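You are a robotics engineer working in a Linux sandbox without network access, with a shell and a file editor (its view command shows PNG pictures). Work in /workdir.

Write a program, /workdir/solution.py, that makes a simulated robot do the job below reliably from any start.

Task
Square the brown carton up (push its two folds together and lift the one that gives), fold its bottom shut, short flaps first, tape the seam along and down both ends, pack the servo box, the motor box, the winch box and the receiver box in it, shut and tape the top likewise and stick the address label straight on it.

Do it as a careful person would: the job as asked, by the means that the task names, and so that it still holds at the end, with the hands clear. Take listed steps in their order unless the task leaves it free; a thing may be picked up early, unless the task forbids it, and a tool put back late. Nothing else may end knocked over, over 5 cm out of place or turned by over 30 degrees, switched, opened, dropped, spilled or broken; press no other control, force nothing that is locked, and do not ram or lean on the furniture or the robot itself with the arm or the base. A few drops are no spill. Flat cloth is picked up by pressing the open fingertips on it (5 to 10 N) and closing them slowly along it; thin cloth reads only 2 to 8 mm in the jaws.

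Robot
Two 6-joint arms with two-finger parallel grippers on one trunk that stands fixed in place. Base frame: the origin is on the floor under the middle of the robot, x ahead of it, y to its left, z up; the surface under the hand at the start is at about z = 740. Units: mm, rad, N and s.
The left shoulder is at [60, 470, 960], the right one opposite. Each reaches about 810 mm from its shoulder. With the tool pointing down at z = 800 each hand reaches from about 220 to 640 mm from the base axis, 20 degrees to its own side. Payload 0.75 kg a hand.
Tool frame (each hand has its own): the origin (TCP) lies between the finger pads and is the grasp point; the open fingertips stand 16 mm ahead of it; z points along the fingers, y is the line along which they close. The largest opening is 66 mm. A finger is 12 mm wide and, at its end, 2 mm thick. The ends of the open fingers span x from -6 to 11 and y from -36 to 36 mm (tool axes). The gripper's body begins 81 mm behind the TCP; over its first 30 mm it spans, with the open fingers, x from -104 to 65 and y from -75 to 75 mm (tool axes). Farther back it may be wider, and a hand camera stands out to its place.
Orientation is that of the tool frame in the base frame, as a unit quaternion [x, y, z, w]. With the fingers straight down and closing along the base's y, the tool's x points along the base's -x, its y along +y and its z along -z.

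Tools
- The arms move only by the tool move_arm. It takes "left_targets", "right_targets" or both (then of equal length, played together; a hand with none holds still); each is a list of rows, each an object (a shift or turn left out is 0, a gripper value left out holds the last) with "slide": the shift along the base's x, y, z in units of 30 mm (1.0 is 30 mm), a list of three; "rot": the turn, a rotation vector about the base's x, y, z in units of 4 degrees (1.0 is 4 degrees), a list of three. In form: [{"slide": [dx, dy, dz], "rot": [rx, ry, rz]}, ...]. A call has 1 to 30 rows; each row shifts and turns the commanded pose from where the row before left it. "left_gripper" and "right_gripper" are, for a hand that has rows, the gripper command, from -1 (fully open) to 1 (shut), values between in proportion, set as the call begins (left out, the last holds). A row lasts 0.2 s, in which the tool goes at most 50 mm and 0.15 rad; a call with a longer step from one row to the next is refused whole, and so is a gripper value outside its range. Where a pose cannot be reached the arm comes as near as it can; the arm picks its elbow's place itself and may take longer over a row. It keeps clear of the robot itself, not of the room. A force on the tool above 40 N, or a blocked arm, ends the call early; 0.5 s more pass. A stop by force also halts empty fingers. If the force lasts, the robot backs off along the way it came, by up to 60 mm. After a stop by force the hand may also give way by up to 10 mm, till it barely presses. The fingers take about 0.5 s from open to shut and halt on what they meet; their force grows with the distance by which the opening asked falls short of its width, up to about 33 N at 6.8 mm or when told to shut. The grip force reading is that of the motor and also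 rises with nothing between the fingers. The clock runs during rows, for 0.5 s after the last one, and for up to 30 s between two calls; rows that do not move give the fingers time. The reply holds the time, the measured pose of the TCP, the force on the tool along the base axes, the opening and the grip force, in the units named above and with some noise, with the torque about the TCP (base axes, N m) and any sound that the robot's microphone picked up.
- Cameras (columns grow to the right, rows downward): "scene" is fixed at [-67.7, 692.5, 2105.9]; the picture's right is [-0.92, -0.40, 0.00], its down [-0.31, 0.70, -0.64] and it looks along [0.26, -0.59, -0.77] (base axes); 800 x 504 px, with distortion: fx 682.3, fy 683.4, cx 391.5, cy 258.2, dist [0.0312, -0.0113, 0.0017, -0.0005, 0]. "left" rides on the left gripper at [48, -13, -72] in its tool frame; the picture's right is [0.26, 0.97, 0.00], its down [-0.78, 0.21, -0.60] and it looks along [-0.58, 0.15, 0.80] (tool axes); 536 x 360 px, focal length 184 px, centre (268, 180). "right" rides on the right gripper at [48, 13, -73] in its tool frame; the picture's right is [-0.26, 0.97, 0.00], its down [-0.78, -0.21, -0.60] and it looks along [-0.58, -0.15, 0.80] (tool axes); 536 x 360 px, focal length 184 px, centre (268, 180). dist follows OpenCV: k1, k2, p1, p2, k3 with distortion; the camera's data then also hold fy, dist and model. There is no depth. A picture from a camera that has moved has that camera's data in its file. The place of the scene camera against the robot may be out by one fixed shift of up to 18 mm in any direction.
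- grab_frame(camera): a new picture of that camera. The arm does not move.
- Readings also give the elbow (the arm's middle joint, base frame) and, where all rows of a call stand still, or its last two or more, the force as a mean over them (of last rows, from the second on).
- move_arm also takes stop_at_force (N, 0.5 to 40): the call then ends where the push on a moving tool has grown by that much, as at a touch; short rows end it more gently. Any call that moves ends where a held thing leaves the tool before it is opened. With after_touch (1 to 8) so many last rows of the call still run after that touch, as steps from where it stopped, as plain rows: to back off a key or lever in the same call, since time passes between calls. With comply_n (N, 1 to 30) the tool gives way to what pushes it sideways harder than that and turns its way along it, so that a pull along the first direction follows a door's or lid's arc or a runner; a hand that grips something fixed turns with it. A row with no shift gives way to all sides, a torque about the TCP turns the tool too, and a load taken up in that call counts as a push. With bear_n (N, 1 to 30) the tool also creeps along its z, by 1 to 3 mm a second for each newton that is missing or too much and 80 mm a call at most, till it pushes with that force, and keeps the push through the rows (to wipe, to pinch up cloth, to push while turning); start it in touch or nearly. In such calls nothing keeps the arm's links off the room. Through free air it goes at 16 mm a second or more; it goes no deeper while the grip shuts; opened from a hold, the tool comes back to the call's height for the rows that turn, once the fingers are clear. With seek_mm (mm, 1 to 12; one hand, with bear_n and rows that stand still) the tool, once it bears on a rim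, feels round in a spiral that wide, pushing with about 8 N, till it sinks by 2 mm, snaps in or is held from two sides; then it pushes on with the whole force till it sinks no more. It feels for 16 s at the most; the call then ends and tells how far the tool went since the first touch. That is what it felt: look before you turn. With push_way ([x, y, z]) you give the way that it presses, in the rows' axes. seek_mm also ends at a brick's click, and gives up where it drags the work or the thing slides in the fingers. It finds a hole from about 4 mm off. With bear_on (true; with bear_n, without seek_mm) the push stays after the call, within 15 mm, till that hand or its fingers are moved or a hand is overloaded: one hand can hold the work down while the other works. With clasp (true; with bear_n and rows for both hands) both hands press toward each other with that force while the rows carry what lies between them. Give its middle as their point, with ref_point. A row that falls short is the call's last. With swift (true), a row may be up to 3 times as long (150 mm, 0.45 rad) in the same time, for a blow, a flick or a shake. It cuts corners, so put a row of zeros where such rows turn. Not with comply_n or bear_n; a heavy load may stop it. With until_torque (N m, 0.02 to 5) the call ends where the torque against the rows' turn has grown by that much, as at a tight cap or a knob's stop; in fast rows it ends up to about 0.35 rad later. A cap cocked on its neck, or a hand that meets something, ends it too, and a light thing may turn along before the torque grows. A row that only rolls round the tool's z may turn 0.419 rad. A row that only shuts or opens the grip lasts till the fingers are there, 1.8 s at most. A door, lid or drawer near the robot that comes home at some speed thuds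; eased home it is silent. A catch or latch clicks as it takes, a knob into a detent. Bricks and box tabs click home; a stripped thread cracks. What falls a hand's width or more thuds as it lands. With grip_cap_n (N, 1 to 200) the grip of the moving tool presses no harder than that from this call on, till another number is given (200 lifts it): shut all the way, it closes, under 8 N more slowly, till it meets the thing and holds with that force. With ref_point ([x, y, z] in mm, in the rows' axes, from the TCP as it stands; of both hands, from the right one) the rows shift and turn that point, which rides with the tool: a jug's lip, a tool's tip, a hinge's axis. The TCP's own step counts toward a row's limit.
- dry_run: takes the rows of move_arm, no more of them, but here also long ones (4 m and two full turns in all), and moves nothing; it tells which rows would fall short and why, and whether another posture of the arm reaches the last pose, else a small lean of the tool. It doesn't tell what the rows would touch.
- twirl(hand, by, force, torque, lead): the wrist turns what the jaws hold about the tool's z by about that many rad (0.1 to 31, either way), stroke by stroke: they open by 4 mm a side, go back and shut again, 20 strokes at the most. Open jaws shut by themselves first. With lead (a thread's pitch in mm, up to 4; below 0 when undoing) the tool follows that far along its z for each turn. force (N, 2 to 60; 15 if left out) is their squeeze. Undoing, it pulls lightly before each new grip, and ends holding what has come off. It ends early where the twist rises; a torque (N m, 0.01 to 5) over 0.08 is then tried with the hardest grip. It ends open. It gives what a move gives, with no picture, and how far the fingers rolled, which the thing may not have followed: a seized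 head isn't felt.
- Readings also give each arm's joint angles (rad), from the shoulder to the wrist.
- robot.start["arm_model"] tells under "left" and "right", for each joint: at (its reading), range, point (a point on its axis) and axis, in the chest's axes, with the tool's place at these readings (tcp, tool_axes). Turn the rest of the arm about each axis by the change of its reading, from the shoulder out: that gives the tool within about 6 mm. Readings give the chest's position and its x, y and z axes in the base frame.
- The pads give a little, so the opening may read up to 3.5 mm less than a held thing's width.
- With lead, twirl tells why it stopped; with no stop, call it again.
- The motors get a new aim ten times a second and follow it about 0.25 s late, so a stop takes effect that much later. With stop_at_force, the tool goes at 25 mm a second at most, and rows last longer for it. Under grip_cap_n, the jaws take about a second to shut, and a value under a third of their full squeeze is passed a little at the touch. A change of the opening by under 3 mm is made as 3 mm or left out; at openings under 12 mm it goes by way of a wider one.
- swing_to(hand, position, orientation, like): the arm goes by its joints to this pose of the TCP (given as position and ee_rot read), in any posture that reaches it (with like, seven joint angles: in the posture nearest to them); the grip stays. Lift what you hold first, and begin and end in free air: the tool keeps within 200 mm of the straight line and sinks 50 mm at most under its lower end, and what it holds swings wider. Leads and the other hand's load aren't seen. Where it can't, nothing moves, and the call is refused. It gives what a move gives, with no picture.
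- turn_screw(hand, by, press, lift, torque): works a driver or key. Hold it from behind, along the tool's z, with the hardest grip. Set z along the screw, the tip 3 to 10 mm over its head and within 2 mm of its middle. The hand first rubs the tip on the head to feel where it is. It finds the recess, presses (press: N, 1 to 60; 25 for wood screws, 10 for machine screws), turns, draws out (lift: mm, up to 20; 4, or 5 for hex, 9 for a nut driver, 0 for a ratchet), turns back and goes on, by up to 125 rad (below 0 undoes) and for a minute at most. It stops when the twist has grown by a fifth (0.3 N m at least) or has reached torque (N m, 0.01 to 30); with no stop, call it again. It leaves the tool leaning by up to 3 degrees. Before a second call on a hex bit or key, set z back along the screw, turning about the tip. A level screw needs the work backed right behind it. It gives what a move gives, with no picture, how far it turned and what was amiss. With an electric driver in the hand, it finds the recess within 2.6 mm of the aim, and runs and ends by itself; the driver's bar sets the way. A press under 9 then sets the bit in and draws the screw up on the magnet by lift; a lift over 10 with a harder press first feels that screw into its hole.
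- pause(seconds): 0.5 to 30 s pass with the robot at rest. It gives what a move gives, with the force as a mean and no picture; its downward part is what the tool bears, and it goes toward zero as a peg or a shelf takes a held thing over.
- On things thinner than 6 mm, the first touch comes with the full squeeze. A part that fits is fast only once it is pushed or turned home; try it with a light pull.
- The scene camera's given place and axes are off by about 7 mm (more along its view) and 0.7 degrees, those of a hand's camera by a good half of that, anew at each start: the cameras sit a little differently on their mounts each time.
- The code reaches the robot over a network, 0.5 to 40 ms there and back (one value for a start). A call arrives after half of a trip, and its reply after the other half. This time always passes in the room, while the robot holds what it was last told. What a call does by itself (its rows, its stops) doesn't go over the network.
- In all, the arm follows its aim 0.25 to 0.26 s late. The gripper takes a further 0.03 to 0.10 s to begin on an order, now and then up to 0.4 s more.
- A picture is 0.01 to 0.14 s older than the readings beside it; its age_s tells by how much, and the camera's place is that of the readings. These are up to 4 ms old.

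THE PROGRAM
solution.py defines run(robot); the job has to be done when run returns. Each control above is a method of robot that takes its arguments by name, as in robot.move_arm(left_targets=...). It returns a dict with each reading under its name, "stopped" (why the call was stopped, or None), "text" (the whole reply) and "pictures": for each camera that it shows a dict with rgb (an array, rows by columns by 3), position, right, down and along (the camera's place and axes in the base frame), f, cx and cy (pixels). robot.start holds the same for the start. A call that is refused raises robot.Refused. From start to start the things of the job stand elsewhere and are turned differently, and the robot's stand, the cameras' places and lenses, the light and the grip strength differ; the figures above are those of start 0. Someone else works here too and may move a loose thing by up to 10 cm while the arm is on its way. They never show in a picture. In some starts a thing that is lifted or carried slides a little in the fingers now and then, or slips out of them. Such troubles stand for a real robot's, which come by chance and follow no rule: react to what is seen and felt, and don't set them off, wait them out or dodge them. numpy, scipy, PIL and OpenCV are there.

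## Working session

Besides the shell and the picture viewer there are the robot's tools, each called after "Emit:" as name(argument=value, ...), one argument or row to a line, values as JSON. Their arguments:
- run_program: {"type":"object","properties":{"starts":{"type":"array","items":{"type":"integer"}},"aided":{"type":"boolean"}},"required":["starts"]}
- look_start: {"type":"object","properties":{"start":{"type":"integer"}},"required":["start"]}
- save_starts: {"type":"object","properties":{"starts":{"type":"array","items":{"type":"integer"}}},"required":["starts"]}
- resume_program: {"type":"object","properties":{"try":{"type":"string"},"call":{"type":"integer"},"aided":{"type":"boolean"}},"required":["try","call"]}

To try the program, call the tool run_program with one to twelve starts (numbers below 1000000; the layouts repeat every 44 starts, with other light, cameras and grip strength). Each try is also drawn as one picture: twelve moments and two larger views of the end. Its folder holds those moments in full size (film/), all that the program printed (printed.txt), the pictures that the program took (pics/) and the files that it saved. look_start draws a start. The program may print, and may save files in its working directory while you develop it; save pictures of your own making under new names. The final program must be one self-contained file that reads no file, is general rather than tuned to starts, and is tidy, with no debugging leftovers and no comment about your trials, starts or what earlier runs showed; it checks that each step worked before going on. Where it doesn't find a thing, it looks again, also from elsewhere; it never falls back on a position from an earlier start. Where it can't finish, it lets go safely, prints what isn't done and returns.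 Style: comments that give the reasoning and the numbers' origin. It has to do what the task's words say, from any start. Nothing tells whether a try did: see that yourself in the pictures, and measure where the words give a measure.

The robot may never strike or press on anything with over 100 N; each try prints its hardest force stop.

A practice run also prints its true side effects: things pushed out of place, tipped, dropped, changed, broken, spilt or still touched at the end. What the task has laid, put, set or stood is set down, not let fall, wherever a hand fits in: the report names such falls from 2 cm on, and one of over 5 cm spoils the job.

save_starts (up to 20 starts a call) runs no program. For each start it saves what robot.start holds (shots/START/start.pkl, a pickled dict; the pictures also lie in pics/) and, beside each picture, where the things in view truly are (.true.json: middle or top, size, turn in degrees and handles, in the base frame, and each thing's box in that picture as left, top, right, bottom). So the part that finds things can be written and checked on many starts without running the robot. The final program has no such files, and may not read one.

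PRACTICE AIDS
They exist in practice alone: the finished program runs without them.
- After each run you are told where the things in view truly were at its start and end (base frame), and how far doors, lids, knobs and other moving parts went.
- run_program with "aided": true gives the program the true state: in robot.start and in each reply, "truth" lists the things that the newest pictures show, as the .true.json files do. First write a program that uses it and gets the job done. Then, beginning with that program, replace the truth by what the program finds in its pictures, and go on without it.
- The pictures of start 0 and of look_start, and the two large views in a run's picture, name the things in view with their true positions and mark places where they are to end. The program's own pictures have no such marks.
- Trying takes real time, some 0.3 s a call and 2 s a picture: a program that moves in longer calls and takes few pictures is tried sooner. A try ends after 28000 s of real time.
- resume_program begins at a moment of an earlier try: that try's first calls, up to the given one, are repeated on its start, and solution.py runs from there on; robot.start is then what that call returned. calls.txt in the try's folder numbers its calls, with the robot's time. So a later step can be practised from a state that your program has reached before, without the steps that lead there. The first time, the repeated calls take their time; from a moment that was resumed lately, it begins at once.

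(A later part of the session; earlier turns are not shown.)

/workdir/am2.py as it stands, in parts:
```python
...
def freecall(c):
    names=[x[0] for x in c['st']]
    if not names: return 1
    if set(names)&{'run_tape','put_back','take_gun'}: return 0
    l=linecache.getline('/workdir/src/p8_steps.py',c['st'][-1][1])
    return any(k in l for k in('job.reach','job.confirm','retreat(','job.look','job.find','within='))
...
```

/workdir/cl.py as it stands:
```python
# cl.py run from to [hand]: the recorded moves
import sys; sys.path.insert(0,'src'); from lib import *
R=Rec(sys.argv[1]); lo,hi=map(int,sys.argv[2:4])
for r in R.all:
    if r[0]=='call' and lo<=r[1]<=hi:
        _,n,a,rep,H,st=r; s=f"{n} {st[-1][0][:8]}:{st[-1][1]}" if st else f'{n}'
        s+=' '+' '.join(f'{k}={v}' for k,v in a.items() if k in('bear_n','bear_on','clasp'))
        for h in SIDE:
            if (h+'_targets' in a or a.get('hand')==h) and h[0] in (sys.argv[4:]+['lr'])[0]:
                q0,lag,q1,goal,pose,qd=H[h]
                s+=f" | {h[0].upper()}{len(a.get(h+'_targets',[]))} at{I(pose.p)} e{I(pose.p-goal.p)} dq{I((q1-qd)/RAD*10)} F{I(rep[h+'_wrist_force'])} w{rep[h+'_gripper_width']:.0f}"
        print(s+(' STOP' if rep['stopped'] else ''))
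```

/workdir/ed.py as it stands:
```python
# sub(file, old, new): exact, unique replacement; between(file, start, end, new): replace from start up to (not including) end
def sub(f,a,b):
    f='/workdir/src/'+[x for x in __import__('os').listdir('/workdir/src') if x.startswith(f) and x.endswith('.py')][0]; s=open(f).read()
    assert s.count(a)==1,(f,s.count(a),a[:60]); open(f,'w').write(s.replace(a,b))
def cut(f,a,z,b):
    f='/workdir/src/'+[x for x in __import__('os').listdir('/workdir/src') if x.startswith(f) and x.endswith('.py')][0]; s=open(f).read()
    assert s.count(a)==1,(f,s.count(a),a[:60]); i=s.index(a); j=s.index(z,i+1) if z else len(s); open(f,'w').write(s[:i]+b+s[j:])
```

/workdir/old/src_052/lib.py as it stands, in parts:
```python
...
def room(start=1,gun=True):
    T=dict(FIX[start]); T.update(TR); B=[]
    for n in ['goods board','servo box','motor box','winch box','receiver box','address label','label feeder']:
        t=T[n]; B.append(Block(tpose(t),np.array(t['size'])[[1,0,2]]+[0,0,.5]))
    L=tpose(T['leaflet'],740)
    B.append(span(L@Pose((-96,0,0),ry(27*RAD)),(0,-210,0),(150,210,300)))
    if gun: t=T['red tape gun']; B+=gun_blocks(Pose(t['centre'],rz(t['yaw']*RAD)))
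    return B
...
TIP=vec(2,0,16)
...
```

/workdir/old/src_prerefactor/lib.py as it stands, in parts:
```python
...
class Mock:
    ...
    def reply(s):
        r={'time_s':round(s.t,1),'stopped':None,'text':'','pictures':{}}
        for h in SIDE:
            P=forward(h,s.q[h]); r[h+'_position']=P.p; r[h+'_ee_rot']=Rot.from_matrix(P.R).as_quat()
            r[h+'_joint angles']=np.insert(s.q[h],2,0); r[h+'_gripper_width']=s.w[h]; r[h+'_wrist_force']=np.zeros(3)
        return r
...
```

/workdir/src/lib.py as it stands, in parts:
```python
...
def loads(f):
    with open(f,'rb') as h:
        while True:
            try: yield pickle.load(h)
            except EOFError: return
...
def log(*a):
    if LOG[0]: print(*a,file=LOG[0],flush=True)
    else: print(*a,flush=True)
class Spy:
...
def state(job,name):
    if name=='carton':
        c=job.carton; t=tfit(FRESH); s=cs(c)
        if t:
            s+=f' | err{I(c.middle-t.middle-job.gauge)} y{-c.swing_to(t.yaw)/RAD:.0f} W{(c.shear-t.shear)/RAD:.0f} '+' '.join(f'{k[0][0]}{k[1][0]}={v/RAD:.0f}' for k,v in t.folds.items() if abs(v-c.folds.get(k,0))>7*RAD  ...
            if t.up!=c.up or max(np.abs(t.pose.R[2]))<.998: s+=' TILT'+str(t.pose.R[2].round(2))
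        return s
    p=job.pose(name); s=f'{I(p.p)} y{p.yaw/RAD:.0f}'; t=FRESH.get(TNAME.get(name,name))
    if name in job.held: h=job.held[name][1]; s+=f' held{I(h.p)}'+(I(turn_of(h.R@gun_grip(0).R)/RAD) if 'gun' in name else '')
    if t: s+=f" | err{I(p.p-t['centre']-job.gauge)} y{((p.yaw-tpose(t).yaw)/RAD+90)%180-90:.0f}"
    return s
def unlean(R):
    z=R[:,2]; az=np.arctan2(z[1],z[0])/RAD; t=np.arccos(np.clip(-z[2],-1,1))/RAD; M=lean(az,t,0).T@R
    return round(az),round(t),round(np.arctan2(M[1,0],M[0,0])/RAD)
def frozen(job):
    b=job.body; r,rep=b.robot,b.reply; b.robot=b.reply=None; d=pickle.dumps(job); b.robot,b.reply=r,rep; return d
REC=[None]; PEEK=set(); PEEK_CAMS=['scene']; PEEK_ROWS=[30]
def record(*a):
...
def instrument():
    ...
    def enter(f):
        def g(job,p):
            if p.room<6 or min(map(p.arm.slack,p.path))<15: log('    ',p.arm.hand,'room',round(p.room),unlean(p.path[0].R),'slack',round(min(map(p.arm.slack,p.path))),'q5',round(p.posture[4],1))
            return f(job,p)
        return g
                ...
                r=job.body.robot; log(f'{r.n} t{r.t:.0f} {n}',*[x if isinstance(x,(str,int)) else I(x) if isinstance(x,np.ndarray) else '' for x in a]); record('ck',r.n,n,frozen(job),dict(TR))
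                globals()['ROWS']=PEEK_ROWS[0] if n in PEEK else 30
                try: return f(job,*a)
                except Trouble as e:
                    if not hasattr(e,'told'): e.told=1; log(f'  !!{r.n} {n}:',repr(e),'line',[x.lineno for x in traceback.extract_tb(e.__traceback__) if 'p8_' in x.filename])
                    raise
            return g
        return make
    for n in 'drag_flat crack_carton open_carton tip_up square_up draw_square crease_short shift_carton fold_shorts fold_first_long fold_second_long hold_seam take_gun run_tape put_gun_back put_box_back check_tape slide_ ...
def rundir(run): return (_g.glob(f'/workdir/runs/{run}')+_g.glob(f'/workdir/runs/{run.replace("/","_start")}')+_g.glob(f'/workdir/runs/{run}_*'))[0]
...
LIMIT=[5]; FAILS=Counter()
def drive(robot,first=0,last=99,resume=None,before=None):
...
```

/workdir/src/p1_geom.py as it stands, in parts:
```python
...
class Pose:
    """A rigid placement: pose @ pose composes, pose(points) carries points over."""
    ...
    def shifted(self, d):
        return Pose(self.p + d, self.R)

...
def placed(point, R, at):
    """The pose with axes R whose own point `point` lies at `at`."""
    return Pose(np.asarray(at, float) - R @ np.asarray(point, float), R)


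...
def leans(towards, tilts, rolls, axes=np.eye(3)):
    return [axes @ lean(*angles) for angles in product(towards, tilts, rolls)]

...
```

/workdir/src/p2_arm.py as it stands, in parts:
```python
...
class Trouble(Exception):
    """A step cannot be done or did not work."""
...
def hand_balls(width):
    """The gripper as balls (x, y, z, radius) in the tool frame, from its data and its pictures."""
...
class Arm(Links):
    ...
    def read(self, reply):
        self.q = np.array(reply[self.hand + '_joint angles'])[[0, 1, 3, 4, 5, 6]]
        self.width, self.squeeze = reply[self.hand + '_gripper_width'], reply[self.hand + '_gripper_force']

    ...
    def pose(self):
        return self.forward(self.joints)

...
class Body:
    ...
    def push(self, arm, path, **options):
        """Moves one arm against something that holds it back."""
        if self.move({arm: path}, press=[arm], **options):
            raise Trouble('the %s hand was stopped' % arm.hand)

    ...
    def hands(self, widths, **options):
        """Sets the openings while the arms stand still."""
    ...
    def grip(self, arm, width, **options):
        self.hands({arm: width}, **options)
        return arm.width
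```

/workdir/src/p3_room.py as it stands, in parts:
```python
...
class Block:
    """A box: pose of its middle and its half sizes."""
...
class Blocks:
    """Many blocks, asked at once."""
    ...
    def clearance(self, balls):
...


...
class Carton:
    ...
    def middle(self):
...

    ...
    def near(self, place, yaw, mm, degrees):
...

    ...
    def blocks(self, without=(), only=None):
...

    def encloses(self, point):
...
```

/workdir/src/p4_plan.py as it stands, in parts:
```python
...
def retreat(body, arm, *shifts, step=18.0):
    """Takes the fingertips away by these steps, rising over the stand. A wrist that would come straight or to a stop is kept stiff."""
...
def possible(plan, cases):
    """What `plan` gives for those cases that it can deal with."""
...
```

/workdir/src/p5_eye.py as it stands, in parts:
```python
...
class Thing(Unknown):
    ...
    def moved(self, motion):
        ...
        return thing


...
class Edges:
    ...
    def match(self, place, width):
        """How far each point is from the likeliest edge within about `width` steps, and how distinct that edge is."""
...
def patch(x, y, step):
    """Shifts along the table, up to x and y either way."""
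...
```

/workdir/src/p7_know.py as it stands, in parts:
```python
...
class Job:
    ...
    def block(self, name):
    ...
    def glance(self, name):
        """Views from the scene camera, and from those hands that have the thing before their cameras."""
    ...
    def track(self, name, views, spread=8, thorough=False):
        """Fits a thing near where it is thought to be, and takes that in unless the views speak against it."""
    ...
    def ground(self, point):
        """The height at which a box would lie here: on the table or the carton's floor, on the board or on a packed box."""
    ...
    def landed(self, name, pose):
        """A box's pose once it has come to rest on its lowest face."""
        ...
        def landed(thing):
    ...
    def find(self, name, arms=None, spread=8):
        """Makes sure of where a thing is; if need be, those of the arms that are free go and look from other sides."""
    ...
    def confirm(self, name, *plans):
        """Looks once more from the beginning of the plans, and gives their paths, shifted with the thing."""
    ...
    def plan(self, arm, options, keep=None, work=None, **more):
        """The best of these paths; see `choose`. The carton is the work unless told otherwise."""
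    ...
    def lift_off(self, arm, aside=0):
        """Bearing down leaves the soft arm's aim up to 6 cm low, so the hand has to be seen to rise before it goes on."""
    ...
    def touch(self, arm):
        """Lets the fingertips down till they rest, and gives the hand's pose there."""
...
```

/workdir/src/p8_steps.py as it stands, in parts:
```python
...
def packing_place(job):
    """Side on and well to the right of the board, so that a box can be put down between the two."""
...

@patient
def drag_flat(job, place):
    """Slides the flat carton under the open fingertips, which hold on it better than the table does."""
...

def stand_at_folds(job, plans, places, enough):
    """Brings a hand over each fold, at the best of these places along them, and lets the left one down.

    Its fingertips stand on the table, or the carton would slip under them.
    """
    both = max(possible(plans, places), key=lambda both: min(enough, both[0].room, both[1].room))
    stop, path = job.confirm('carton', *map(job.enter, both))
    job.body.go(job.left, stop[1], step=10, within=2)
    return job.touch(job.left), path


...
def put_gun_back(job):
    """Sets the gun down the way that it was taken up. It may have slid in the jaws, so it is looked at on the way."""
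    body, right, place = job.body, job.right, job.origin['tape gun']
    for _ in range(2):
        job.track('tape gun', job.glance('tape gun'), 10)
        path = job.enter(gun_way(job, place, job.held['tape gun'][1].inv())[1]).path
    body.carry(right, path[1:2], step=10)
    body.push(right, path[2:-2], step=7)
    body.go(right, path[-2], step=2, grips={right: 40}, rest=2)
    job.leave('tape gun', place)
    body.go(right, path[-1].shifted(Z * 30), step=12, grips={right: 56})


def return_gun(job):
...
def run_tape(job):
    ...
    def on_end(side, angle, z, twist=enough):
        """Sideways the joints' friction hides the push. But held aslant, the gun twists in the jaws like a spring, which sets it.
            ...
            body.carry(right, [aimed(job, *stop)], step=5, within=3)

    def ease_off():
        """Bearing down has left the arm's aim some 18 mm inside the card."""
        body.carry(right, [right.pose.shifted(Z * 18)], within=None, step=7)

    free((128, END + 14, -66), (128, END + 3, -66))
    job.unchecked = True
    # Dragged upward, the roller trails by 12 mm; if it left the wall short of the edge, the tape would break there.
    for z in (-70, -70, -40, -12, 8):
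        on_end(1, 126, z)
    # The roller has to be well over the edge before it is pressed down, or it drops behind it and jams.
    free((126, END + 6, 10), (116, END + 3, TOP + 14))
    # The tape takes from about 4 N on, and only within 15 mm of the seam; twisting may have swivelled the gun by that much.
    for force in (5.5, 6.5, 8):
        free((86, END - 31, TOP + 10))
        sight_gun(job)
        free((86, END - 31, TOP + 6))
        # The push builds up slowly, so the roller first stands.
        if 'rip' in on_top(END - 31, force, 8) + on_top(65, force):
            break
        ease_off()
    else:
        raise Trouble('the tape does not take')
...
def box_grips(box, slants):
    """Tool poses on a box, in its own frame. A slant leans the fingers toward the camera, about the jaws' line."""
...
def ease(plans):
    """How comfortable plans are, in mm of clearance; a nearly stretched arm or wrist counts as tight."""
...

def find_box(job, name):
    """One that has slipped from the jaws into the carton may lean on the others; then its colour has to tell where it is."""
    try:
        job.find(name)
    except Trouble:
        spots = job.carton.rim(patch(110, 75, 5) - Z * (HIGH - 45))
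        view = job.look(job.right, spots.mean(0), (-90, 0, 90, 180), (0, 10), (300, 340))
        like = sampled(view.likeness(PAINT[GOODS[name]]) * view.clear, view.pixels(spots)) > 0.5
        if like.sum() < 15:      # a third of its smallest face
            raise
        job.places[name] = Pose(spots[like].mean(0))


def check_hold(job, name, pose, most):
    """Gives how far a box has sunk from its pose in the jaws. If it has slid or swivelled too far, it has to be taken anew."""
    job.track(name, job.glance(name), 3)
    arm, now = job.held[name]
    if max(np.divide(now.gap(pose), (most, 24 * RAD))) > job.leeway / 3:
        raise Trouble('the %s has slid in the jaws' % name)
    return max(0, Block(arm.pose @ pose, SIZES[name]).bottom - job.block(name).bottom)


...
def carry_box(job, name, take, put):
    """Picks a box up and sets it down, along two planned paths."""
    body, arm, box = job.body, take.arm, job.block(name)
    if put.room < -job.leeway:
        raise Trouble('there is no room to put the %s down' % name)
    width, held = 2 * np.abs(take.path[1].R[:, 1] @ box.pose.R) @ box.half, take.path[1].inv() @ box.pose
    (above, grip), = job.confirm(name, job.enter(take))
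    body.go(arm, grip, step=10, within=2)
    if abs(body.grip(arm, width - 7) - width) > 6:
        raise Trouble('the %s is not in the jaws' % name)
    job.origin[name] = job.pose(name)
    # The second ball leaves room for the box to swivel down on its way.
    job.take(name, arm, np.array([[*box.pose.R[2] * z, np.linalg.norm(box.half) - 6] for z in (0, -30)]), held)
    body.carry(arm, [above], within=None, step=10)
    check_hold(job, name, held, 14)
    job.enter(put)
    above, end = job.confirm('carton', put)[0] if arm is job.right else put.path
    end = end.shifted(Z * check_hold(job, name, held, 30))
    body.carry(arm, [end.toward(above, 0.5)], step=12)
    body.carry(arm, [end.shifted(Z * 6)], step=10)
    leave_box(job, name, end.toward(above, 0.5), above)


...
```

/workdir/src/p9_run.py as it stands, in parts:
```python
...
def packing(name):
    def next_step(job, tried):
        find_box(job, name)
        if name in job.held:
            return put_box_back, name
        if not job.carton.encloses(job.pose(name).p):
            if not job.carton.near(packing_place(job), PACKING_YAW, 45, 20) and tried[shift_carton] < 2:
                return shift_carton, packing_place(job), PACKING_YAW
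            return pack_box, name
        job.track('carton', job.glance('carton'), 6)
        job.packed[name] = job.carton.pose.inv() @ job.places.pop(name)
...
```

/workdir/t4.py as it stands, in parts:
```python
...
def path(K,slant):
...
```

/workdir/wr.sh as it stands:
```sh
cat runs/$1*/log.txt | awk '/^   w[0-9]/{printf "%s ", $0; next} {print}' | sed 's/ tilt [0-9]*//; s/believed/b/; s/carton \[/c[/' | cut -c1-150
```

View /workdir/v/a.png

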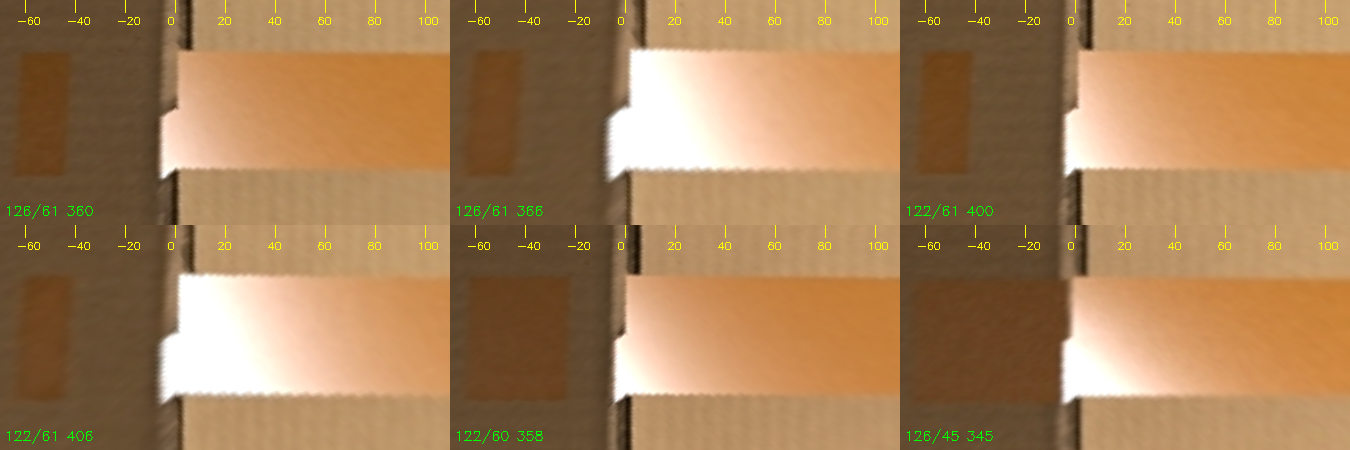

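```bash
cd /workdir && python3 - <<'EOF'
from ed import *
sub('p8', """    # Dragged upward, the roller trails by 12 mm; if it left the wall short of the edge, the tape would break there.
    for z in (-70, -70, -40, -12, 8):
        on_end(1, 126, z)
""", """    for _ in range(2):
        on_end(1, 126, -70)
    # Dragged upward, the roller trails by 12 mm. Where no tape is heard to come off the roll, it stands and pushes harder.
    twist = enough
    for z in (-36, -14, 8):
        for more in (3, 3, 0):
            if 'rip' in on_end(1, 126, z, twist):
                break
            twist = min(twist + more, enough + 6)
""")
s=open('src/p8_steps.py').read().replace('END - 31','END - 27'); open('src/p8_steps.py','w').write(s)
EOF
cat > solution.py <<'EOF'
import sys; sys.path.insert(0,'/workdir/src')
from lib import *
def run(robot):
    LIMIT[0]=1
    try: drive(robot,0,0,resume=('122/61',304),before=tape_start)
    except SystemExit: pass
EOF
python3 - <<'EOF'
import sys; sys.path.insert(0,'/workdir/src')
from lib import *
for run in ('126/61','126/60','126/51','126/45','122/44','121/20','121/21','121/22','121/23'):
    for r in loads(rundir(run)+'/rec.pkl'):
        if r[0]=='ck' and r[2]=='run_tape': print(run,r[1],pickle.loads(r[3]).right.squeeze,end='; ')
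EOF
```

```text
126/61 253 25.2; 126/61 403 25.3; 126/60 263 32.9; 126/60 797 33.2; 126/51 246 32.6; 126/51 854 32.9; 126/45 253 32.8; 126/45 721 33.4; 122/44 299 21.5; 122/44 796 21.8; 121/20 243 25.0; 121/20 673 24.4; 121/21 252 33.3; 121/21 703 33.2; 121/22 328 33.1; 121/22 866 33.3; 121/23 246 24.9; 121/23 748 24.0; 
```

Emit:
resume_program(
  try="122_start61",
  call=304,
  aided=true,
)

```text
start 61: the program ran to its end; ended at 597 s after 82 calls; force stops 0; side effects: post carton back bottom is still touched; post carton front bottom is still touched; post gun is still touched; picture: runs/127_start61/film.png
truly, at the start (base frame, mm): brown carton middle [465.0, -215.0, 742.0], turned -79.0 degrees; servo box middle [389.0, 111.0, 765.0], turned -93.0 degrees; brown carton inside top [421.0, -224.0, 828.0], turned -79.0 degrees; motor box middle [384.0, 11.0, 769.0], turned -93.0 degrees; winch box middle [483.0, 107.0, 767.0], turned -93.0 degrees; receiver box middle [478.0, 7.0, 761.0], turned -93.0 degrees; address label middle [619.0, 32.0, 815.0], turned -90.0 degrees; goods board middle [434.0, 59.0, 744.0], turned -93.0 degrees; brown carton left bottom flap middle [370.0, -198.0, 749.0], turned to 0.0 degrees (shut 90.0, open 0.0); brown carton front bottom flap middle [373.0, -233.0, 742.0], turned to 0.0 degrees (shut 90.0, open 0.0); brown carton left wall middle [458.0, -181.0, 749.0], turned to 2.0 degrees (shut 90.0, open 0.0); label feeder middle [645.0, 32.0, 777.0], turned -90.0 degrees; brown carton back bottom flap middle [406.0, -400.0, 752.0], turned to 0.0 degrees (shut 90.0, open 0.0); brown carton left top flap middle [546.0, -163.0, 749.0], turned to 0.0 degrees (shut 90.0, open 0.0); brown carton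 front top flap middle [557.0, -197.0, 742.0], turned to 0.0 degrees (shut 90.0, open 0.0); brown carton back wall middle [498.0, -382.0, 752.0], turned to 178.0 degrees (shut 90.0, open 0.0)
truly, at the end (base frame, mm): brown carton middle [362.0, -271.0, 876.0], turned -38.0 degrees; servo box middle [389.0, 111.0, 765.0], turned -93.0 degrees; brown carton inside top [416.0, -203.0, 921.0], turned -38.0 degrees; winch box middle [483.0, 107.0, 767.0], turned -93.0 degrees; brown carton left bottom flap middle [355.0, -156.0, 923.0], turned to 90.0 degrees (shut 90.0, open 0.0); brown carton left wall middle [322.0, -128.0, 876.0], turned to 88.6 degrees (shut 90.0, open 0.0); red tape gun middle [428.0, -221.0, 1086.0], turned -11.0 degrees; brown carton front bottom flap middle [389.0, -237.0, 927.0], turned to 90.3 degrees (shut 90.0, open 0.0); brown carton back bottom flap middle [446.0, -171.0, 927.0], turned to 90.3 degrees (shut 90.0, open 0.0); brown carton back wall middle [473.0, -137.0, 876.0], turned to 91.4 degrees (shut 90.0, open 0.0); brown carton left top flap middle [322.0, -128.0, 786.0], turned to 0.0 degrees (shut 90.0, open 0.0); brown carton right bottom flap middle [480.0, -252.0, 923.0], turned to 90.0 degrees (shut 90.0, open 0.0); brown carton front top flap middle [362.0, -271.0, 783.0], turned to -0.7 degrees (shut 90.0, open 0.0); brown carton right wall middle [513.0, -280.0, 876.0], turned to 88.6 degrees (shut 90.0, open 0.0); brown carton right top flap middle [513.0, -280.0, 787.0], turned to -0.0 degrees (shut 90.0, open 0.0); goods board middle [434.0, 59.0, 744.0], turned -93.0 degrees
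truly, parts that move: brown carton left bottom flap turns from 90 (shut) to 0 (open) degrees: 0 at the start, 0 to 90 on the way, 90 at the end; brown carton front bottom flap turns from 90 (shut) to 0 (open) degrees: 0 at the start, 0 to 90.3 on the way, 90.3 at the end; brown carton left wall turns from 90 (shut) to 0 (open) degrees: 2 at the start, 2 to 88.7 on the way, 88.6 at the end; brown carton back bottom flap turns from 90 (shut) to 0 (open) degrees: 0 at the start, 0 to 90.3 on the way, 90.3 at the end; brown carton left top flap turns from 90 (shut) to 0 (open) degrees: 0 at the start, 0 to 0 on the way, 0 at the end; brown carton front top flap turns from 90 (shut) to 0 (open) degrees: 0 at the start, -1.5 to 0 on the way, -0.7 at the end; brown carton back wall turns from 90 (shut) to 0 (open) degrees: 178 at the start, 91.3 to 178 on the way, 91.4 at the end; brown carton right bottom flap turns from 90 (shut) to 0 (open) degrees: 90 at the start, 90 to 90 on the way, 90 at the end
```

```bash
cd /workdir && bash wr.sh 127 | head -44
```

```text
  308 track carton slr 162/97%/1.8 b[417,-200,876] y52 W89 fb86 lb91 bb86 rb84 | err[-1,1,-1] y0 W0 
  308 track gun slr 124/91%/2.6 [650,-383,935] y141 held[48,-17,-9][0,11,0] | err[3,-3,0] y1
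308 t553 run_tape
   w21.8 F [12,8,-12] line [637] 311 b [144,-1,-78] 129 true [137,1,-77] 130 side -0 c[1,0,1] 0
   w21.8 F [-1,0,-12] line [637] 314 b [147,-2,-68] 128 true [141,1,-68] 128 side 1 c[1,0,1] 0
   w21.8 F [-1,-1,-12] line [637] 317 b [150,0,-66] 128 true [144,1,-67] 128 side 1 c[1,0,1] 0
   w21.8 F [12,7,-11] line [637] 320 b [140,1,-65] 128 true [135,1,-65] 128 side -0 c[1,0,1] 0
   w24.6 F [15,5,-11] line [640] 323 b [116,-1,-31] 138 true [137,-4,-69] 125 side 3 c[0,-1,1] -0
   w25.7 F [16,6,-12] line [640] 326 b [110,0,-31] 139 true [134,-2,-75] 124 side 3 c[0,-1,1] -0
   w25.7 F [5,0,-12] line [645] 329 b [106,1,1] 139 true [136,0,-46] 122 side 3 c[-1,-1,2] -0
   >>330 heard: rip
   w26.4 F [17,8,-10] line [645] 332 b [102,0,8] 141 true [136,-1,-45] 123 side 3 c[-3,-1,4] -0
   >>333 heard: rip
   w26.6 F [5,-1,-13] line [645] 335 b [100,-1,30] 141 true [134,-1,-24] 124 side 4 c[-5,-2,5] -0
   >>336 heard: rip
   w26.6 F [5,-1,-12] line [645] 338 b [98,0,52] 142 true [133,-1,-3] 124 side 3 c[-6,-2,5] -0
   w21.8 F [-10,-6,-2] line [649] 341 b [132,1,28] 127 true [126,7,20] 126 side 5 c[1,0,1] -0
   w21.8 F [-1,-2,0] line [649] 344 b [141,-1,11] 126 true [136,4,3] 125 side 4 c[1,0,1] -0
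   w21.8 F [14,8,-8] line [649] 347 b [141,0,24] 116 true [138,4,15] 115 side 3 c[1,0,1] -0
   w21.8 F [13,8,-7] line [649] 350 b [139,1,29] 116 true [135,3,21] 115 side 4 c[1,0,1] -0
   w21.8 F [10,8,-6] line [652] 353 b [103,-1,34] 86 true [101,2,27] 86 side 4 c[1,0,1] -0
   w21.8 F [1,2,1] line [652] 356 b [109,-1,34] 85 true [109,0,27] 84 side 5 c[1,0,1] -0
   w21.8 F [0,1,0] line [652] 359 b [109,0,26] 86 true [108,2,18] 85 side 4 c[1,0,1] -0
  362 track carton slr 147/100%/2.0 b[417,-199,876] y52 W89 fb84 lb91 bb84 rb84 | err[-1,1,-1] y0 W1 
  362 track gun slr 95/93%/2.7 [536,-292,1091] y-8 held[54,-17,-8][0,9,0] | err[1,-2,2] y-1
   w21.8 F [0,0,-8] line [654] 365 b [107,1,16] 87 true [105,3,13] 87 side 0 c[1,-1,1] -0
   w21.8 F [1,3,-10] line [654] 368 b [107,-1,15] 86 true [103,3,14] 87 side 0 c[1,-1,1] -0
   w21.8 F [0,0,-11] line [654] 371 b [111,-1,18] 86 true [108,2,17] 86 side 0 c[1,-1,1] -0
   w21.8 F [10,9,-6] line [654] 374 b [111,0,22] 86 true [106,2,21] 86 side 1 c[1,-1,1] -0
   >>375 heard: rip
   w21.8 F [-1,-3,5] line [656] 377 b [109,2,15] 86 true [105,-1,14] 86 side 1 c[1,-1,1] -0
   >>378 heard: rip
   w21.8 F [9,5,7] line [656] 380 b [71,3,16] 84 true [66,-4,14] 85 side 4 c[1,-1,1] -0
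   >>381 heard: rip
   w21.8 F [8,7,7] line [662] 383 b [25,0,16] 85 true [21,-7,14] 85 side 4 c[1,-1,1] -0
   >>384 heard: rip
   w21.8 F [6,8,8] line [662] 386 b [-14,1,16] 84 true [-19,-7,14] 85 side 4 c[1,-1,1] 0
  !!386 run_tape: Trouble('enough') line [665]
enough
```

```bash
cd /workdir && cat > t54.py <<'EOF'
# when the true places of loose things changed by more than 8 mm before packing
import sys,glob; sys.path.insert(0,'src'); from lib import *
for pat in sys.argv[1:]:
  for d in sorted(glob.glob(f'runs/{pat}_start*')):
    last={}; out=[]; step=''; steps=[]
    for r in loads(d+'/rec.pkl'):
        if r[0]=='ck':
            steps.append((r[1],r[2]))
            if r[2]=='pack_box': break
        if r[0]=='shot':
            for k,v in r[5].items():
                if k in GOODS or k in('goods board','label feeder'):
                    if k in last and np.linalg.norm(v['centre']-last[k][1])>8: out.append(f"{k[:5]} {last[k][0]}-{r[1]} {I(v['centre']-last[k][1])} y{v.get('yaw',0)-last[k][2]:.0f} "+'/'.join(s for n,s in steps if n>=last[k][0]-40)[:40])
                    last[k]=r[1],np.array(v['centre']),v.get('yaw',0)
    print(d[5:],*out,sep=' | ')
EOF
python3 t54.py 126 122 119 118 117 2>&1 | cut -c1-330; python3 cl.py 126_start61 73 100 l | cut -c1-130
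```

```text
126_start45
126_start51 | winch 78-94 [1,10,0] y-7 open the carton/crack_carton/open_carton
126_start60 | recei 95-113 [0,10,0] y1 open_carton
126_start61 | recei 42-50 [-39,6,0] y-2 open the carton/crack_carton | recei 84-100 [-4,12,0] y1 open_carton
122_start44 | motor 60-70 [-3,8,0] y3 open the carton/crack_carton | motor 132-148 [-3,10,0] y-2 crack_carton/open_carton
122_start51
122_start60 | recei 41-49 [-27,14,0] y2 open the carton/crack_carton
122_start61 | motor 84-102 [-2,11,0] y-5 open_carton
119_start10
119_start13
119_start15
119_start18 | recei 83-101 [-2,12,0] y0 open_carton
118_start9
117_start9 | winch 701-703 [8,8,0] y2 fold_second_long | winch 717-719 [7,6,0] y1 
74 open_car:141 
75 stand_at:78  | L30 at[436,-57,790] e[0,7,-6] dq[-8,-11,42,46,-37,-52] F[-10,12,5] w0
76 stand_at:78  | L11 at[458,-70,790] e[5,0,2] dq[-3,0,-2,1,-6,-2] F[-13,14,3] w0
77 stand_at:78  | L1 at[456,-69,788] e[3,1,1] dq[-3,0,-1,2,-1,-3] F[2,-3,2] w0
78 stand_at:78  | L1 at[452,-70,785] e[-1,1,-2] dq[0,0,3,1,-1,-3] F[5,-4,1] w0
79 stand_at:78  | L1 at[454,-71,788] e[0,0,0] dq[0,1,-4,-3,4,6] F[-12,14,2] w0
80 stand_at:78 
81 stand_at:78 
85 stand_at:79  | L4 at[455,-77,759] e[-1,-1,0] dq[1,1,-1,3,-1,1] F[-14,15,4] w0
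86 stand_at:80 bear_n=4 | L8 at[456,-77,754] e[1,-1,-5] dq[0,6,-1,8,-9,-10] F[-12,13,13] w0
87 open_car:161 
88 open_car:162 
89 open_car:162 
90 open_car:164 bear_n=4
91 open_car:165 bear_n=16 bear_on=True
92 open_car:166  | L14 at[416,72,900] e[-6,3,-24] dq[1,17,18,16,-12,-8] F[10,-9,-3] w0
93 open_car:167 bear_n=10
94 open_car:168 
95 open_car:169 
96 open_car:170 
97 open_car:171 
98 open_car:171 
99 open_car:172 
```

```bash
cd /workdir && python3 cl.py 126_start61 42 53 | cut -c1-130; python3 cl.py 122_start61 42 53 | cut -c1-130;  python3 lg.py 126/61 40 53 -a | cut -c1-130; python3 lg.py 122/61 40 53 -a | cut -c1-130; python3 lg.py 126/60 41 86 -a | cut -c1-130
```

```text
43 crack_ca:94  | L3 at[299,612,1058] e[0,0,1] dq[1,-1,0,-2,0,1] F[3,2,3] w0 | R3 at[333,-524,1056] e[1,-1,3] dq[0,1,-5,-2,1,1] F[
44 stand_at:78  | L30 at[446,-32,821] e[2,1,1] dq[-1,0,-3,-2,3,0] F[-12,14,2] w0
45 stand_at:78  | L3 at[401,-80,791] e[0,-4,3] dq[2,3,-10,-3,3,8] F[-10,17,3] w0
46 stand_at:78  | L1 at[401,-79,791] e[0,-3,2] dq[1,2,-7,1,1,0] F[12,-19,-5] w0
47 stand_at:78  | L1 at[401,-76,788] e[1,0,-1] dq[0,0,2,-1,-4,0] F[12,-20,-5] w0
48 stand_at:78  | R11 at[485,-517,784] e[-2,0,-2] dq[0,0,4,-1,-5,4] F[-10,-1,4] w0
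49 stand_at:78  | R1 at[488,-517,786] e[1,0,0] dq[-1,0,0,7,-2,-11] F[-8,1,0] w0
53 stand_at:79  | L4 at[403,-79,758] e[0,-1,-2] dq[0,1,2,1,-6,-1] F[-10,15,3] w0
43 crack_ca:94  | L3 at[299,611,1059] e[-1,0,0] dq[0,-2,1,0,0,0] F[4,1,2] w0 | R3 at[332,-523,1054] e[1,-1,2] dq[-1,1,-4,0,2,-1] F
44 stand_at:78  | L30 at[444,-35,821] e[0,-1,1] dq[0,3,-8,-2,8,0] F[-12,14,2] w0
45 stand_at:78  | L3 at[400,-80,791] e[0,-3,2] dq[2,-2,1,-2,-9,6] F[-10,16,3] w0
46 stand_at:78  | L1 at[401,-80,791] e[1,-3,2] dq[1,1,-4,1,-3,4] F[-10,13,1] w0
47 stand_at:78  | L1 at[402,-77,790] e[2,0,1] dq[-1,1,-4,-5,2,-1] F[4,-6,0] w0
48 stand_at:78  | L1 at[400,-77,788] e[0,0,-1] dq[-1,1,-1,4,1,-1] F[9,-14,-2] w0
49 stand_at:78  | R11 at[485,-519,785] e[-1,0,-1] dq[0,1,3,-1,-4,3] F[-9,0,4] w0
53 stand_at:79  | L3 at[402,-78,757] e[-1,0,-2] dq[1,2,-1,0,0,0] F[-11,15,4] w0
##### 126_start61
 40 gun sr 174/96%/2.0 [508,-611,769] y34 | err[-3,6,0] y-0
gauge [1,4,0] bo maxerr 4
== 40 stage 1
 42 sr 281/99%/1.6 l[480,-294,746] y11 W3 | err[-2,0,1] y0 W1
42 crack_carton 21 0
 52 slr 381/100%/1.2 l[483,-295,746] y11 W3 | err[1,0,1] y0 W1
##### 122_start61
 40 gun sr 174/95%/2.0 [507,-612,769] y34 | err[-4,5,0] y-0
gauge [0,3,0] bo maxerr 4
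== 40 stage 1
 42 sr 281/100%/1.6 l[479,-295,746] y11 W3 | err[-2,0,1] y0 W1
42 crack_carton 21 0
 52 slr 376/100%/1.2 l[482,-295,746] y11 W3 | err[1,1,1] y0 W1
##### 126_start60
 41 sr 387/99%/1.4 l[397,-133,746] y0 W3 | err[0,0,1] y0 W1
41 crack_carton 21 0
     right room 5 (-173, 15, -172) slack 187 q5 1.0
 49 slr 399/99%/1.1 l[396,-133,746] y0 W3 | err[-1,0,1] y0 W1
 55 sr 191/99%/2.2 l[388,-163,745] y7 W2 | err[1,0,0] y0 W0
 64 slr 463/99%/1.3 l[386,-162,746] y8 W3 | err[0,0,1] y1 W1
 74 slr 324/97%/1.4 l[388,-169,746] y8 W3 | err[-2,0,1] y0 W1
 85 sr 217/99%/2.1 l[389,-168,763] y8 W14 | err[0,-1,0] y0 W1
 85 hunt gun sr found [424,-429,769] y1 | err[-2,1,0] y-1
85 open_carton
```

```bash
cd /workdir && python3 - <<'EOF'
from ed import *
cut('p8', '@patient\ndef drag_flat(job, place):', 'def stand_at_folds', '''def drag(job, name, plan):
    """Slides a thing under the fingertips, which hold on it better than the table does. The plan leads over it, on to it and along."""
    body, arm = job.body, plan.arm
    path, = job.confirm(name, job.enter(plan))
    body.go(arm, path[1], step=10, within=2)
    end = plan.path[2].shifted(Z * (job.touch(arm).p[2] - path[1].p[2]))
    body.push(arm, [arm.goal] * 6 + [end], step=6, bear_n=7, push_way=[0, 0, -1])
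    job.lift_off(arm)
    retreat(body, arm, Z * 120)


@patient
def drag_flat(job, place):
    carton = job.carton
    start = Pose((*carton.middle[:2], carton.middle[2] * 2 - TABLE), rz(carton.yaw))
    end = Pose((*place, start.p[2]))
    job.body.hands({job.right: OPEN})
    tools = [placed(TIP, rz(a * RAD) @ ry(b * RAD) @ DOWN, Z * 4) for a in range(0, 360, 45) for b in (-15, 0, 15)]
    drag(job, 'carton', job.plan(job.right, [[start.shifted(Z * 35) @ tool, start @ tool, end @ tool] for tool in tools]))
    job.carton = carton.moved(end @ start.inv())


''')
sub('p8', '''def find_box(job, name):''', '''def finger_room(job, name, box):
    """How clear of the other things the last 30 mm of the fingers come down beside a box."""
    others, balls = Blocks(job.room(without=[name, 'board'])), hand_balls(OPEN)
    balls = balls[balls[:, 3] < 7]
    return max(others.clearance(np.column_stack([(box.pose @ grip)(balls[:, :3]), balls[:, 3]])) for grip in box_grips(box, [0]))


@patient
def make_room(job, name):
    """Draws a box by its top away from what stands too near to it, without pushing that or leaving its level."""
    box, others = job.block(name), Blocks(job.room(without=[name, 'board']) + job.carton.blocks())
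    points = box.pose(np.array(list(product(np.linspace(-1, 1, 5), repeat=3))) * box.half)
    gaps = lambda shift: others.clearance(np.column_stack([points + shift, np.zeros(len(points))]))

    def worth(shift):
        free = min(gaps(shift * t) for t in (0.33, 0.67, 1)) > min(3, gaps(0) - 1)
        level = all(abs(job.ground(box.pose.p + shift + off) - box.bottom) < 5 for off in patch(12, 12, 12))
        return 100 * free + 30 * level + min(10, finger_room(job, name, Block(box.pose.shifted(shift), 2 * box.half))) - np.linalg.norm(shift) / 10

    shift, top = max(patch(60, 60, 10), key=worth), box.pose.p + Z * (box.height / 2 + 4)
    job.body.hands(dict.fromkeys(job.body.arms, 24))
    tools = [placed(TIP, R, top) for R in leans(range(0, 360, 45), (0, 20), (0, 90))]
    paths = [[tool.shifted(Z * 35), tool, tool.shifted(shift)] for tool in tools]
    plans = possible(lambda arm: job.plan(arm, paths, job.room(without=[name]) + job.carton.blocks(), []), job.body.arms)
    drag(job, name, max(plans, key=lambda plan: ease([plan])))
    job.places[name] = job.pose(name).shifted(shift)


def find_box(job, name):''')
sub('p8', """        if like.sum() < 15:      # a third of its smallest face
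            raise
""", """        if like.sum() < 15:      # a third of its smallest face
            # The next search begins at the other end of its way.
            ends = job.origin.get(name, job.home[name]), job.landed(name, job.pose('carton'))
            job.places[name] = max(ends, key=lambda end: end.gap(job.pose(name))[0])
            raise
""")
sub('p8', """    job.track(name, job.glance(name), 3)
    arm, now = job.held[name]
    if max(np.divide(now.gap(pose), (most, 24 * RAD))) > job.leeway / 3:""", """    match = job.track(name, job.glance(name), 3)
    arm, now = job.held[name]
    if max(np.divide(now.gap(pose), (most, 24 * RAD))) > job.leeway / 3 or match.refuted and match.part < 1.5 / job.leeway:""")
sub('p8', """    if abs(body.grip(arm, width - 7) - width) > 6:
""", """    if arm.pose.p[2] > grip.p[2] + 7:
        raise Trouble('a finger has landed on something beside the %s' % name)
    if abs(body.grip(arm, width - 7) - width) > 6 or body.reply['stopped']:
""")
cut('p9', "        find_box(job, name)\n", "        job.track('carton', job.glance('carton'), 6)", """        if name in job.held:
            return put_box_back, name
        find_box(job, name)
        if not job.carton.encloses(job.pose(name).p):
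            if not job.carton.near(packing_place(job), PACKING_YAW, 45, 20) and tried[shift_carton] < 2:
                return shift_carton, packing_place(job), PACKING_YAW
            cramped = finger_room(job, name, job.block(name)) < 2 and tried[make_room] <= tried[pack_box] + 1
            return make_room if cramped else pack_box, name
""")
s=open('src/lib.py').read().replace("for n in 'drag_flat ","for n in 'drag_flat make_room "); open('src/lib.py','w').write(s)
EOF
grep -n "def leans" -A8 src/p*.py | cut -d- -f3-; cat > solution.py <<'EOF'
import sys; sys.path.insert(0,'/workdir/src')
from lib import *
def t(job):
    for name in ('motor box','receiver box'):
        job.find('receiver box'); job.find('motor box'); log('room',finger_room(job,name,job.block(name)))
        if name=='receiver box':      # push it back next to the motor box, for a second test
            break
        make_room(job,name); job.find(name); job.find('receiver box'); log('room',finger_room(job,name,job.block(name)))
def run(robot):
    LIMIT[0]=1
    drive(robot,0,0,resume=('126/61',102),before=t)
EOF
```

```text
src/p1_geom.py:112:def leans(towards, tilts, rolls, axes=np.eye(3)):
    return [axes @ lean(*angles) for angles in product(towards, tilts, rolls)]

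# ---------------------------------------------------------------- the arms' kinematics

SIDE = {'left': 1, 'right': -1}
# Links and joint ranges as in robot.start["arm_model"], without its fixed third joint. The first
# joint ends where dry_run has the arm meet the body.
UPPER, FORE, HAND = vec(60, 0, 300), 300.0, 200.0
```

Emit:
resume_program(
  try="126_start61",
  call=102,
  aided=true,
)

```text
start 61: the program ran to its end; ended at 219 s after 39 calls; force stops 0; side effects: none; picture: runs/128_start61/film.png
truly, at the start (base frame, mm): brown carton middle [465.0, -215.0, 742.0], turned -79.0 degrees; servo box middle [389.0, 111.0, 765.0], turned -93.0 degrees; brown carton inside top [421.0, -224.0, 828.0], turned -79.0 degrees; motor box middle [384.0, 11.0, 769.0], turned -93.0 degrees; winch box middle [483.0, 107.0, 767.0], turned -93.0 degrees; receiver box middle [478.0, 7.0, 761.0], turned -93.0 degrees; address label middle [619.0, 32.0, 815.0], turned -90.0 degrees; goods board middle [434.0, 59.0, 744.0], turned -93.0 degrees; brown carton left bottom flap middle [370.0, -198.0, 749.0], turned to 0.0 degrees (shut 90.0, open 0.0); brown carton front bottom flap middle [373.0, -233.0, 742.0], turned to 0.0 degrees (shut 90.0, open 0.0); brown carton left wall middle [458.0, -181.0, 749.0], turned to 2.0 degrees (shut 90.0, open 0.0); label feeder middle [645.0, 32.0, 777.0], turned -90.0 degrees; brown carton back bottom flap middle [406.0, -400.0, 752.0], turned to 0.0 degrees (shut 90.0, open 0.0); brown carton left top flap middle [546.0, -163.0, 749.0], turned to 0.0 degrees (shut 90.0, open 0.0); brown carton front top flap middle [557.0, -197.0, 742.0], turned to 0.0 degrees (shut 90.0, open 0.0); brown carton back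 wall middle [498.0, -382.0, 752.0], turned to 178.0 degrees (shut 90.0, open 0.0)
truly, at the end (base frame, mm): brown carton middle [464.0, -261.0, 742.0], turned -78.0 degrees; servo box middle [389.0, 111.0, 765.0], turned -93.0 degrees; motor box middle [365.0, 9.0, 769.0], turned -93.0 degrees; receiver box middle [435.0, 25.0, 761.0], turned -94.0 degrees; address label middle [619.0, 32.0, 815.0], turned -90.0 degrees; brown carton back bottom flap middle [382.0, -329.0, 908.0], turned to 0.0 degrees (shut 90.0, open 0.0); brown carton right bottom flap middle [407.0, -423.0, 824.0], turned to -0.0 degrees (shut 90.0, open 0.0); brown carton back wall middle [474.0, -309.0, 908.0], turned to 106.7 degrees (shut 90.0, open 0.0); brown carton right wall middle [495.0, -404.0, 825.0], turned to 73.3 degrees (shut 90.0, open 0.0); red tape gun middle [512.0, -618.0, 769.0], turned 34.0 degrees; brown carton back top flap middle [566.0, -289.0, 908.0], turned to 0.0 degrees (shut 90.0, open 0.0); brown carton right top flap middle [583.0, -385.0, 824.0], turned to -0.0 degrees (shut 90.0, open 0.0); brown carton front bottom flap middle [372.0, -281.0, 742.0], turned to 0.1 degrees (shut 90.0, open 0.0); brown carton left bottom flap middle [356.0, -185.0, 826.0], turned to 0.0 degrees (shut 90.0, open 0.0); brown carton left wall middle [444.0, -166.0, 826.0], turned to 73.3 degrees (shut 90.0, open 0.0)
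truly, parts that move: brown carton left bottom flap turns from 90 (shut) to 0 (open) degrees: 0 at the start, 0 to 0 on the way, 0 at the end; brown carton front bottom flap turns from 90 (shut) to 0 (open) degrees: 0 at the start, 0 to 0.1 on the way, 0.1 at the end; brown carton left wall turns from 90 (shut) to 0 (open) degrees: 2 at the start, 2 to 135 on the way, 73.3 at the end; brown carton back bottom flap turns from 90 (shut) to 0 (open) degrees: 0 at the start, 0 to 0 on the way, 0 at the end; brown carton left top flap turns from 90 (shut) to 0 (open) degrees: 0 at the start, 0 to 0 on the way, 0 at the end; brown carton front top flap turns from 90 (shut) to 0 (open) degrees: 0 at the start, 0 to 1.5 on the way, 1.1 at the end; brown carton back wall turns from 90 (shut) to 0 (open) degrees: 178 at the start, 45 to 178 on the way, 106.7 at the end; brown carton right bottom flap turns from 90 (shut) to 0 (open) degrees: -0 at the start, -0 to -0 on the way, -0 at the end
DONE
```

```bash
cd /workdir && cut -c1-150 runs/128_start61/log.txt | head -50; python3 cl.py 128_start61 103 140 | cut -c1-130 | head -30
```

```text
  105 track receiver slr 49/98%/2.3 [435,29,761] y-4 | err[0,0,0] y0
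  108 track motor slr 32/75%/2.7! [385,15,769] y-3 | err[0,0,0] y-0
  110 track motor slrr 53/79%/2.4 [385,15,769] y-3 | err[0,1,0] y-0
room -9.0
  118 track motor slr 61/97%/1.9 [385,16,769] y-2 | err[0,1,0] y1
  127 track motor slr 56/84%/2.0 [364,13,769] y-2 | err[-1,0,0] y1
  130 track receiver slr 38/100%/2.4 [436,30,761] y-4 | err[0,1,0] y0
room 6.0610122038806455
  133 track receiver slr 38/100%/2.4 [436,30,761] y-4 | err[0,1,0] y0
  136 track motor slr 56/84%/2.0 [365,13,769] y-2 | err[-1,0,0] y1
room 0.03153373539169024
DONE 1 min cpu 3
109  | R7 at[406,-153,988] e[-1,1,1] dq[2,-1,-1,-1,1,4] F[14,7,1] w66
111 make_roo:926  | L3 at[414,74,902] e[-7,6,-22] dq[0,11,22,13,-9,-7] F[1,0,-4] w24 | R3 at[405,-153,988] e[-2,1,0] dq[2,-1,1,0,1
112 drag:57  | L5 at[381,23,834] e[-3,2,-9] dq[0,6,6,5,-4,-1] F[-10,12,1] w24
113 drag:57  | L1 at[381,22,838] e[-2,1,-5] dq[1,4,1,1,1,0] F[-1,1,-6] w24
114 drag:57  | L1 at[385,20,845] e[2,-1,2] dq[0,-1,-1,0,-4,1] F[3,-5,-4] w24
115 drag:57  | L1 at[384,21,844] e[1,0,1] dq[0,-1,0,-2,-1,1] F[5,-5,0] w24
119 drag:58  | L4 at[383,22,808] e[0,0,0] dq[0,-2,4,2,-4,-7] F[2,-3,4] w24
120 drag:59 bear_n=4 | L8 at[383,20,808] e[0,-1,0] dq[1,0,1,1,-4,0] F[-8,11,8] w24
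121 drag:60 bear_n=7 | L11 at[363,18,808] e[10,-3,0] dq[-5,5,-6,4,-17,-8] F[12,-9,9] w23
122 drag:61  | L3 at[359,21,818] e[-3,3,-25] dq[0,24,7,7,-13,-11] F[-2,1,-6] w24
123 drag:61  | L1 at[362,18,844] e[-1,0,0] dq[0,0,0,1,2,1] F[0,0,-6] w24
124 drag:62  | L8 at[362,18,964] e[0,0,0] dq[0,-1,2,0,-1,0] F[-1,1,-6] w24
137  | R8 at[422,-182,1107] e[-1,1,5] dq[1,-5,-1,2,-3,0] F[-14,-6,-7] w24
138  | L8 at[364,39,1098] e[2,1,11] dq[-1,-1,-19,-4,9,4] F[-12,13,-10] w24
139  | R10 at[331,-526,1051] e[-1,-1,0] dq[-4,3,-3,3,6,-6] F[9,-1,5] w24
140  | L24 at[306,600,1064] e[7,-2,7] dq[10,12,-24,0,16,-25] F[8,4,4] w24
```

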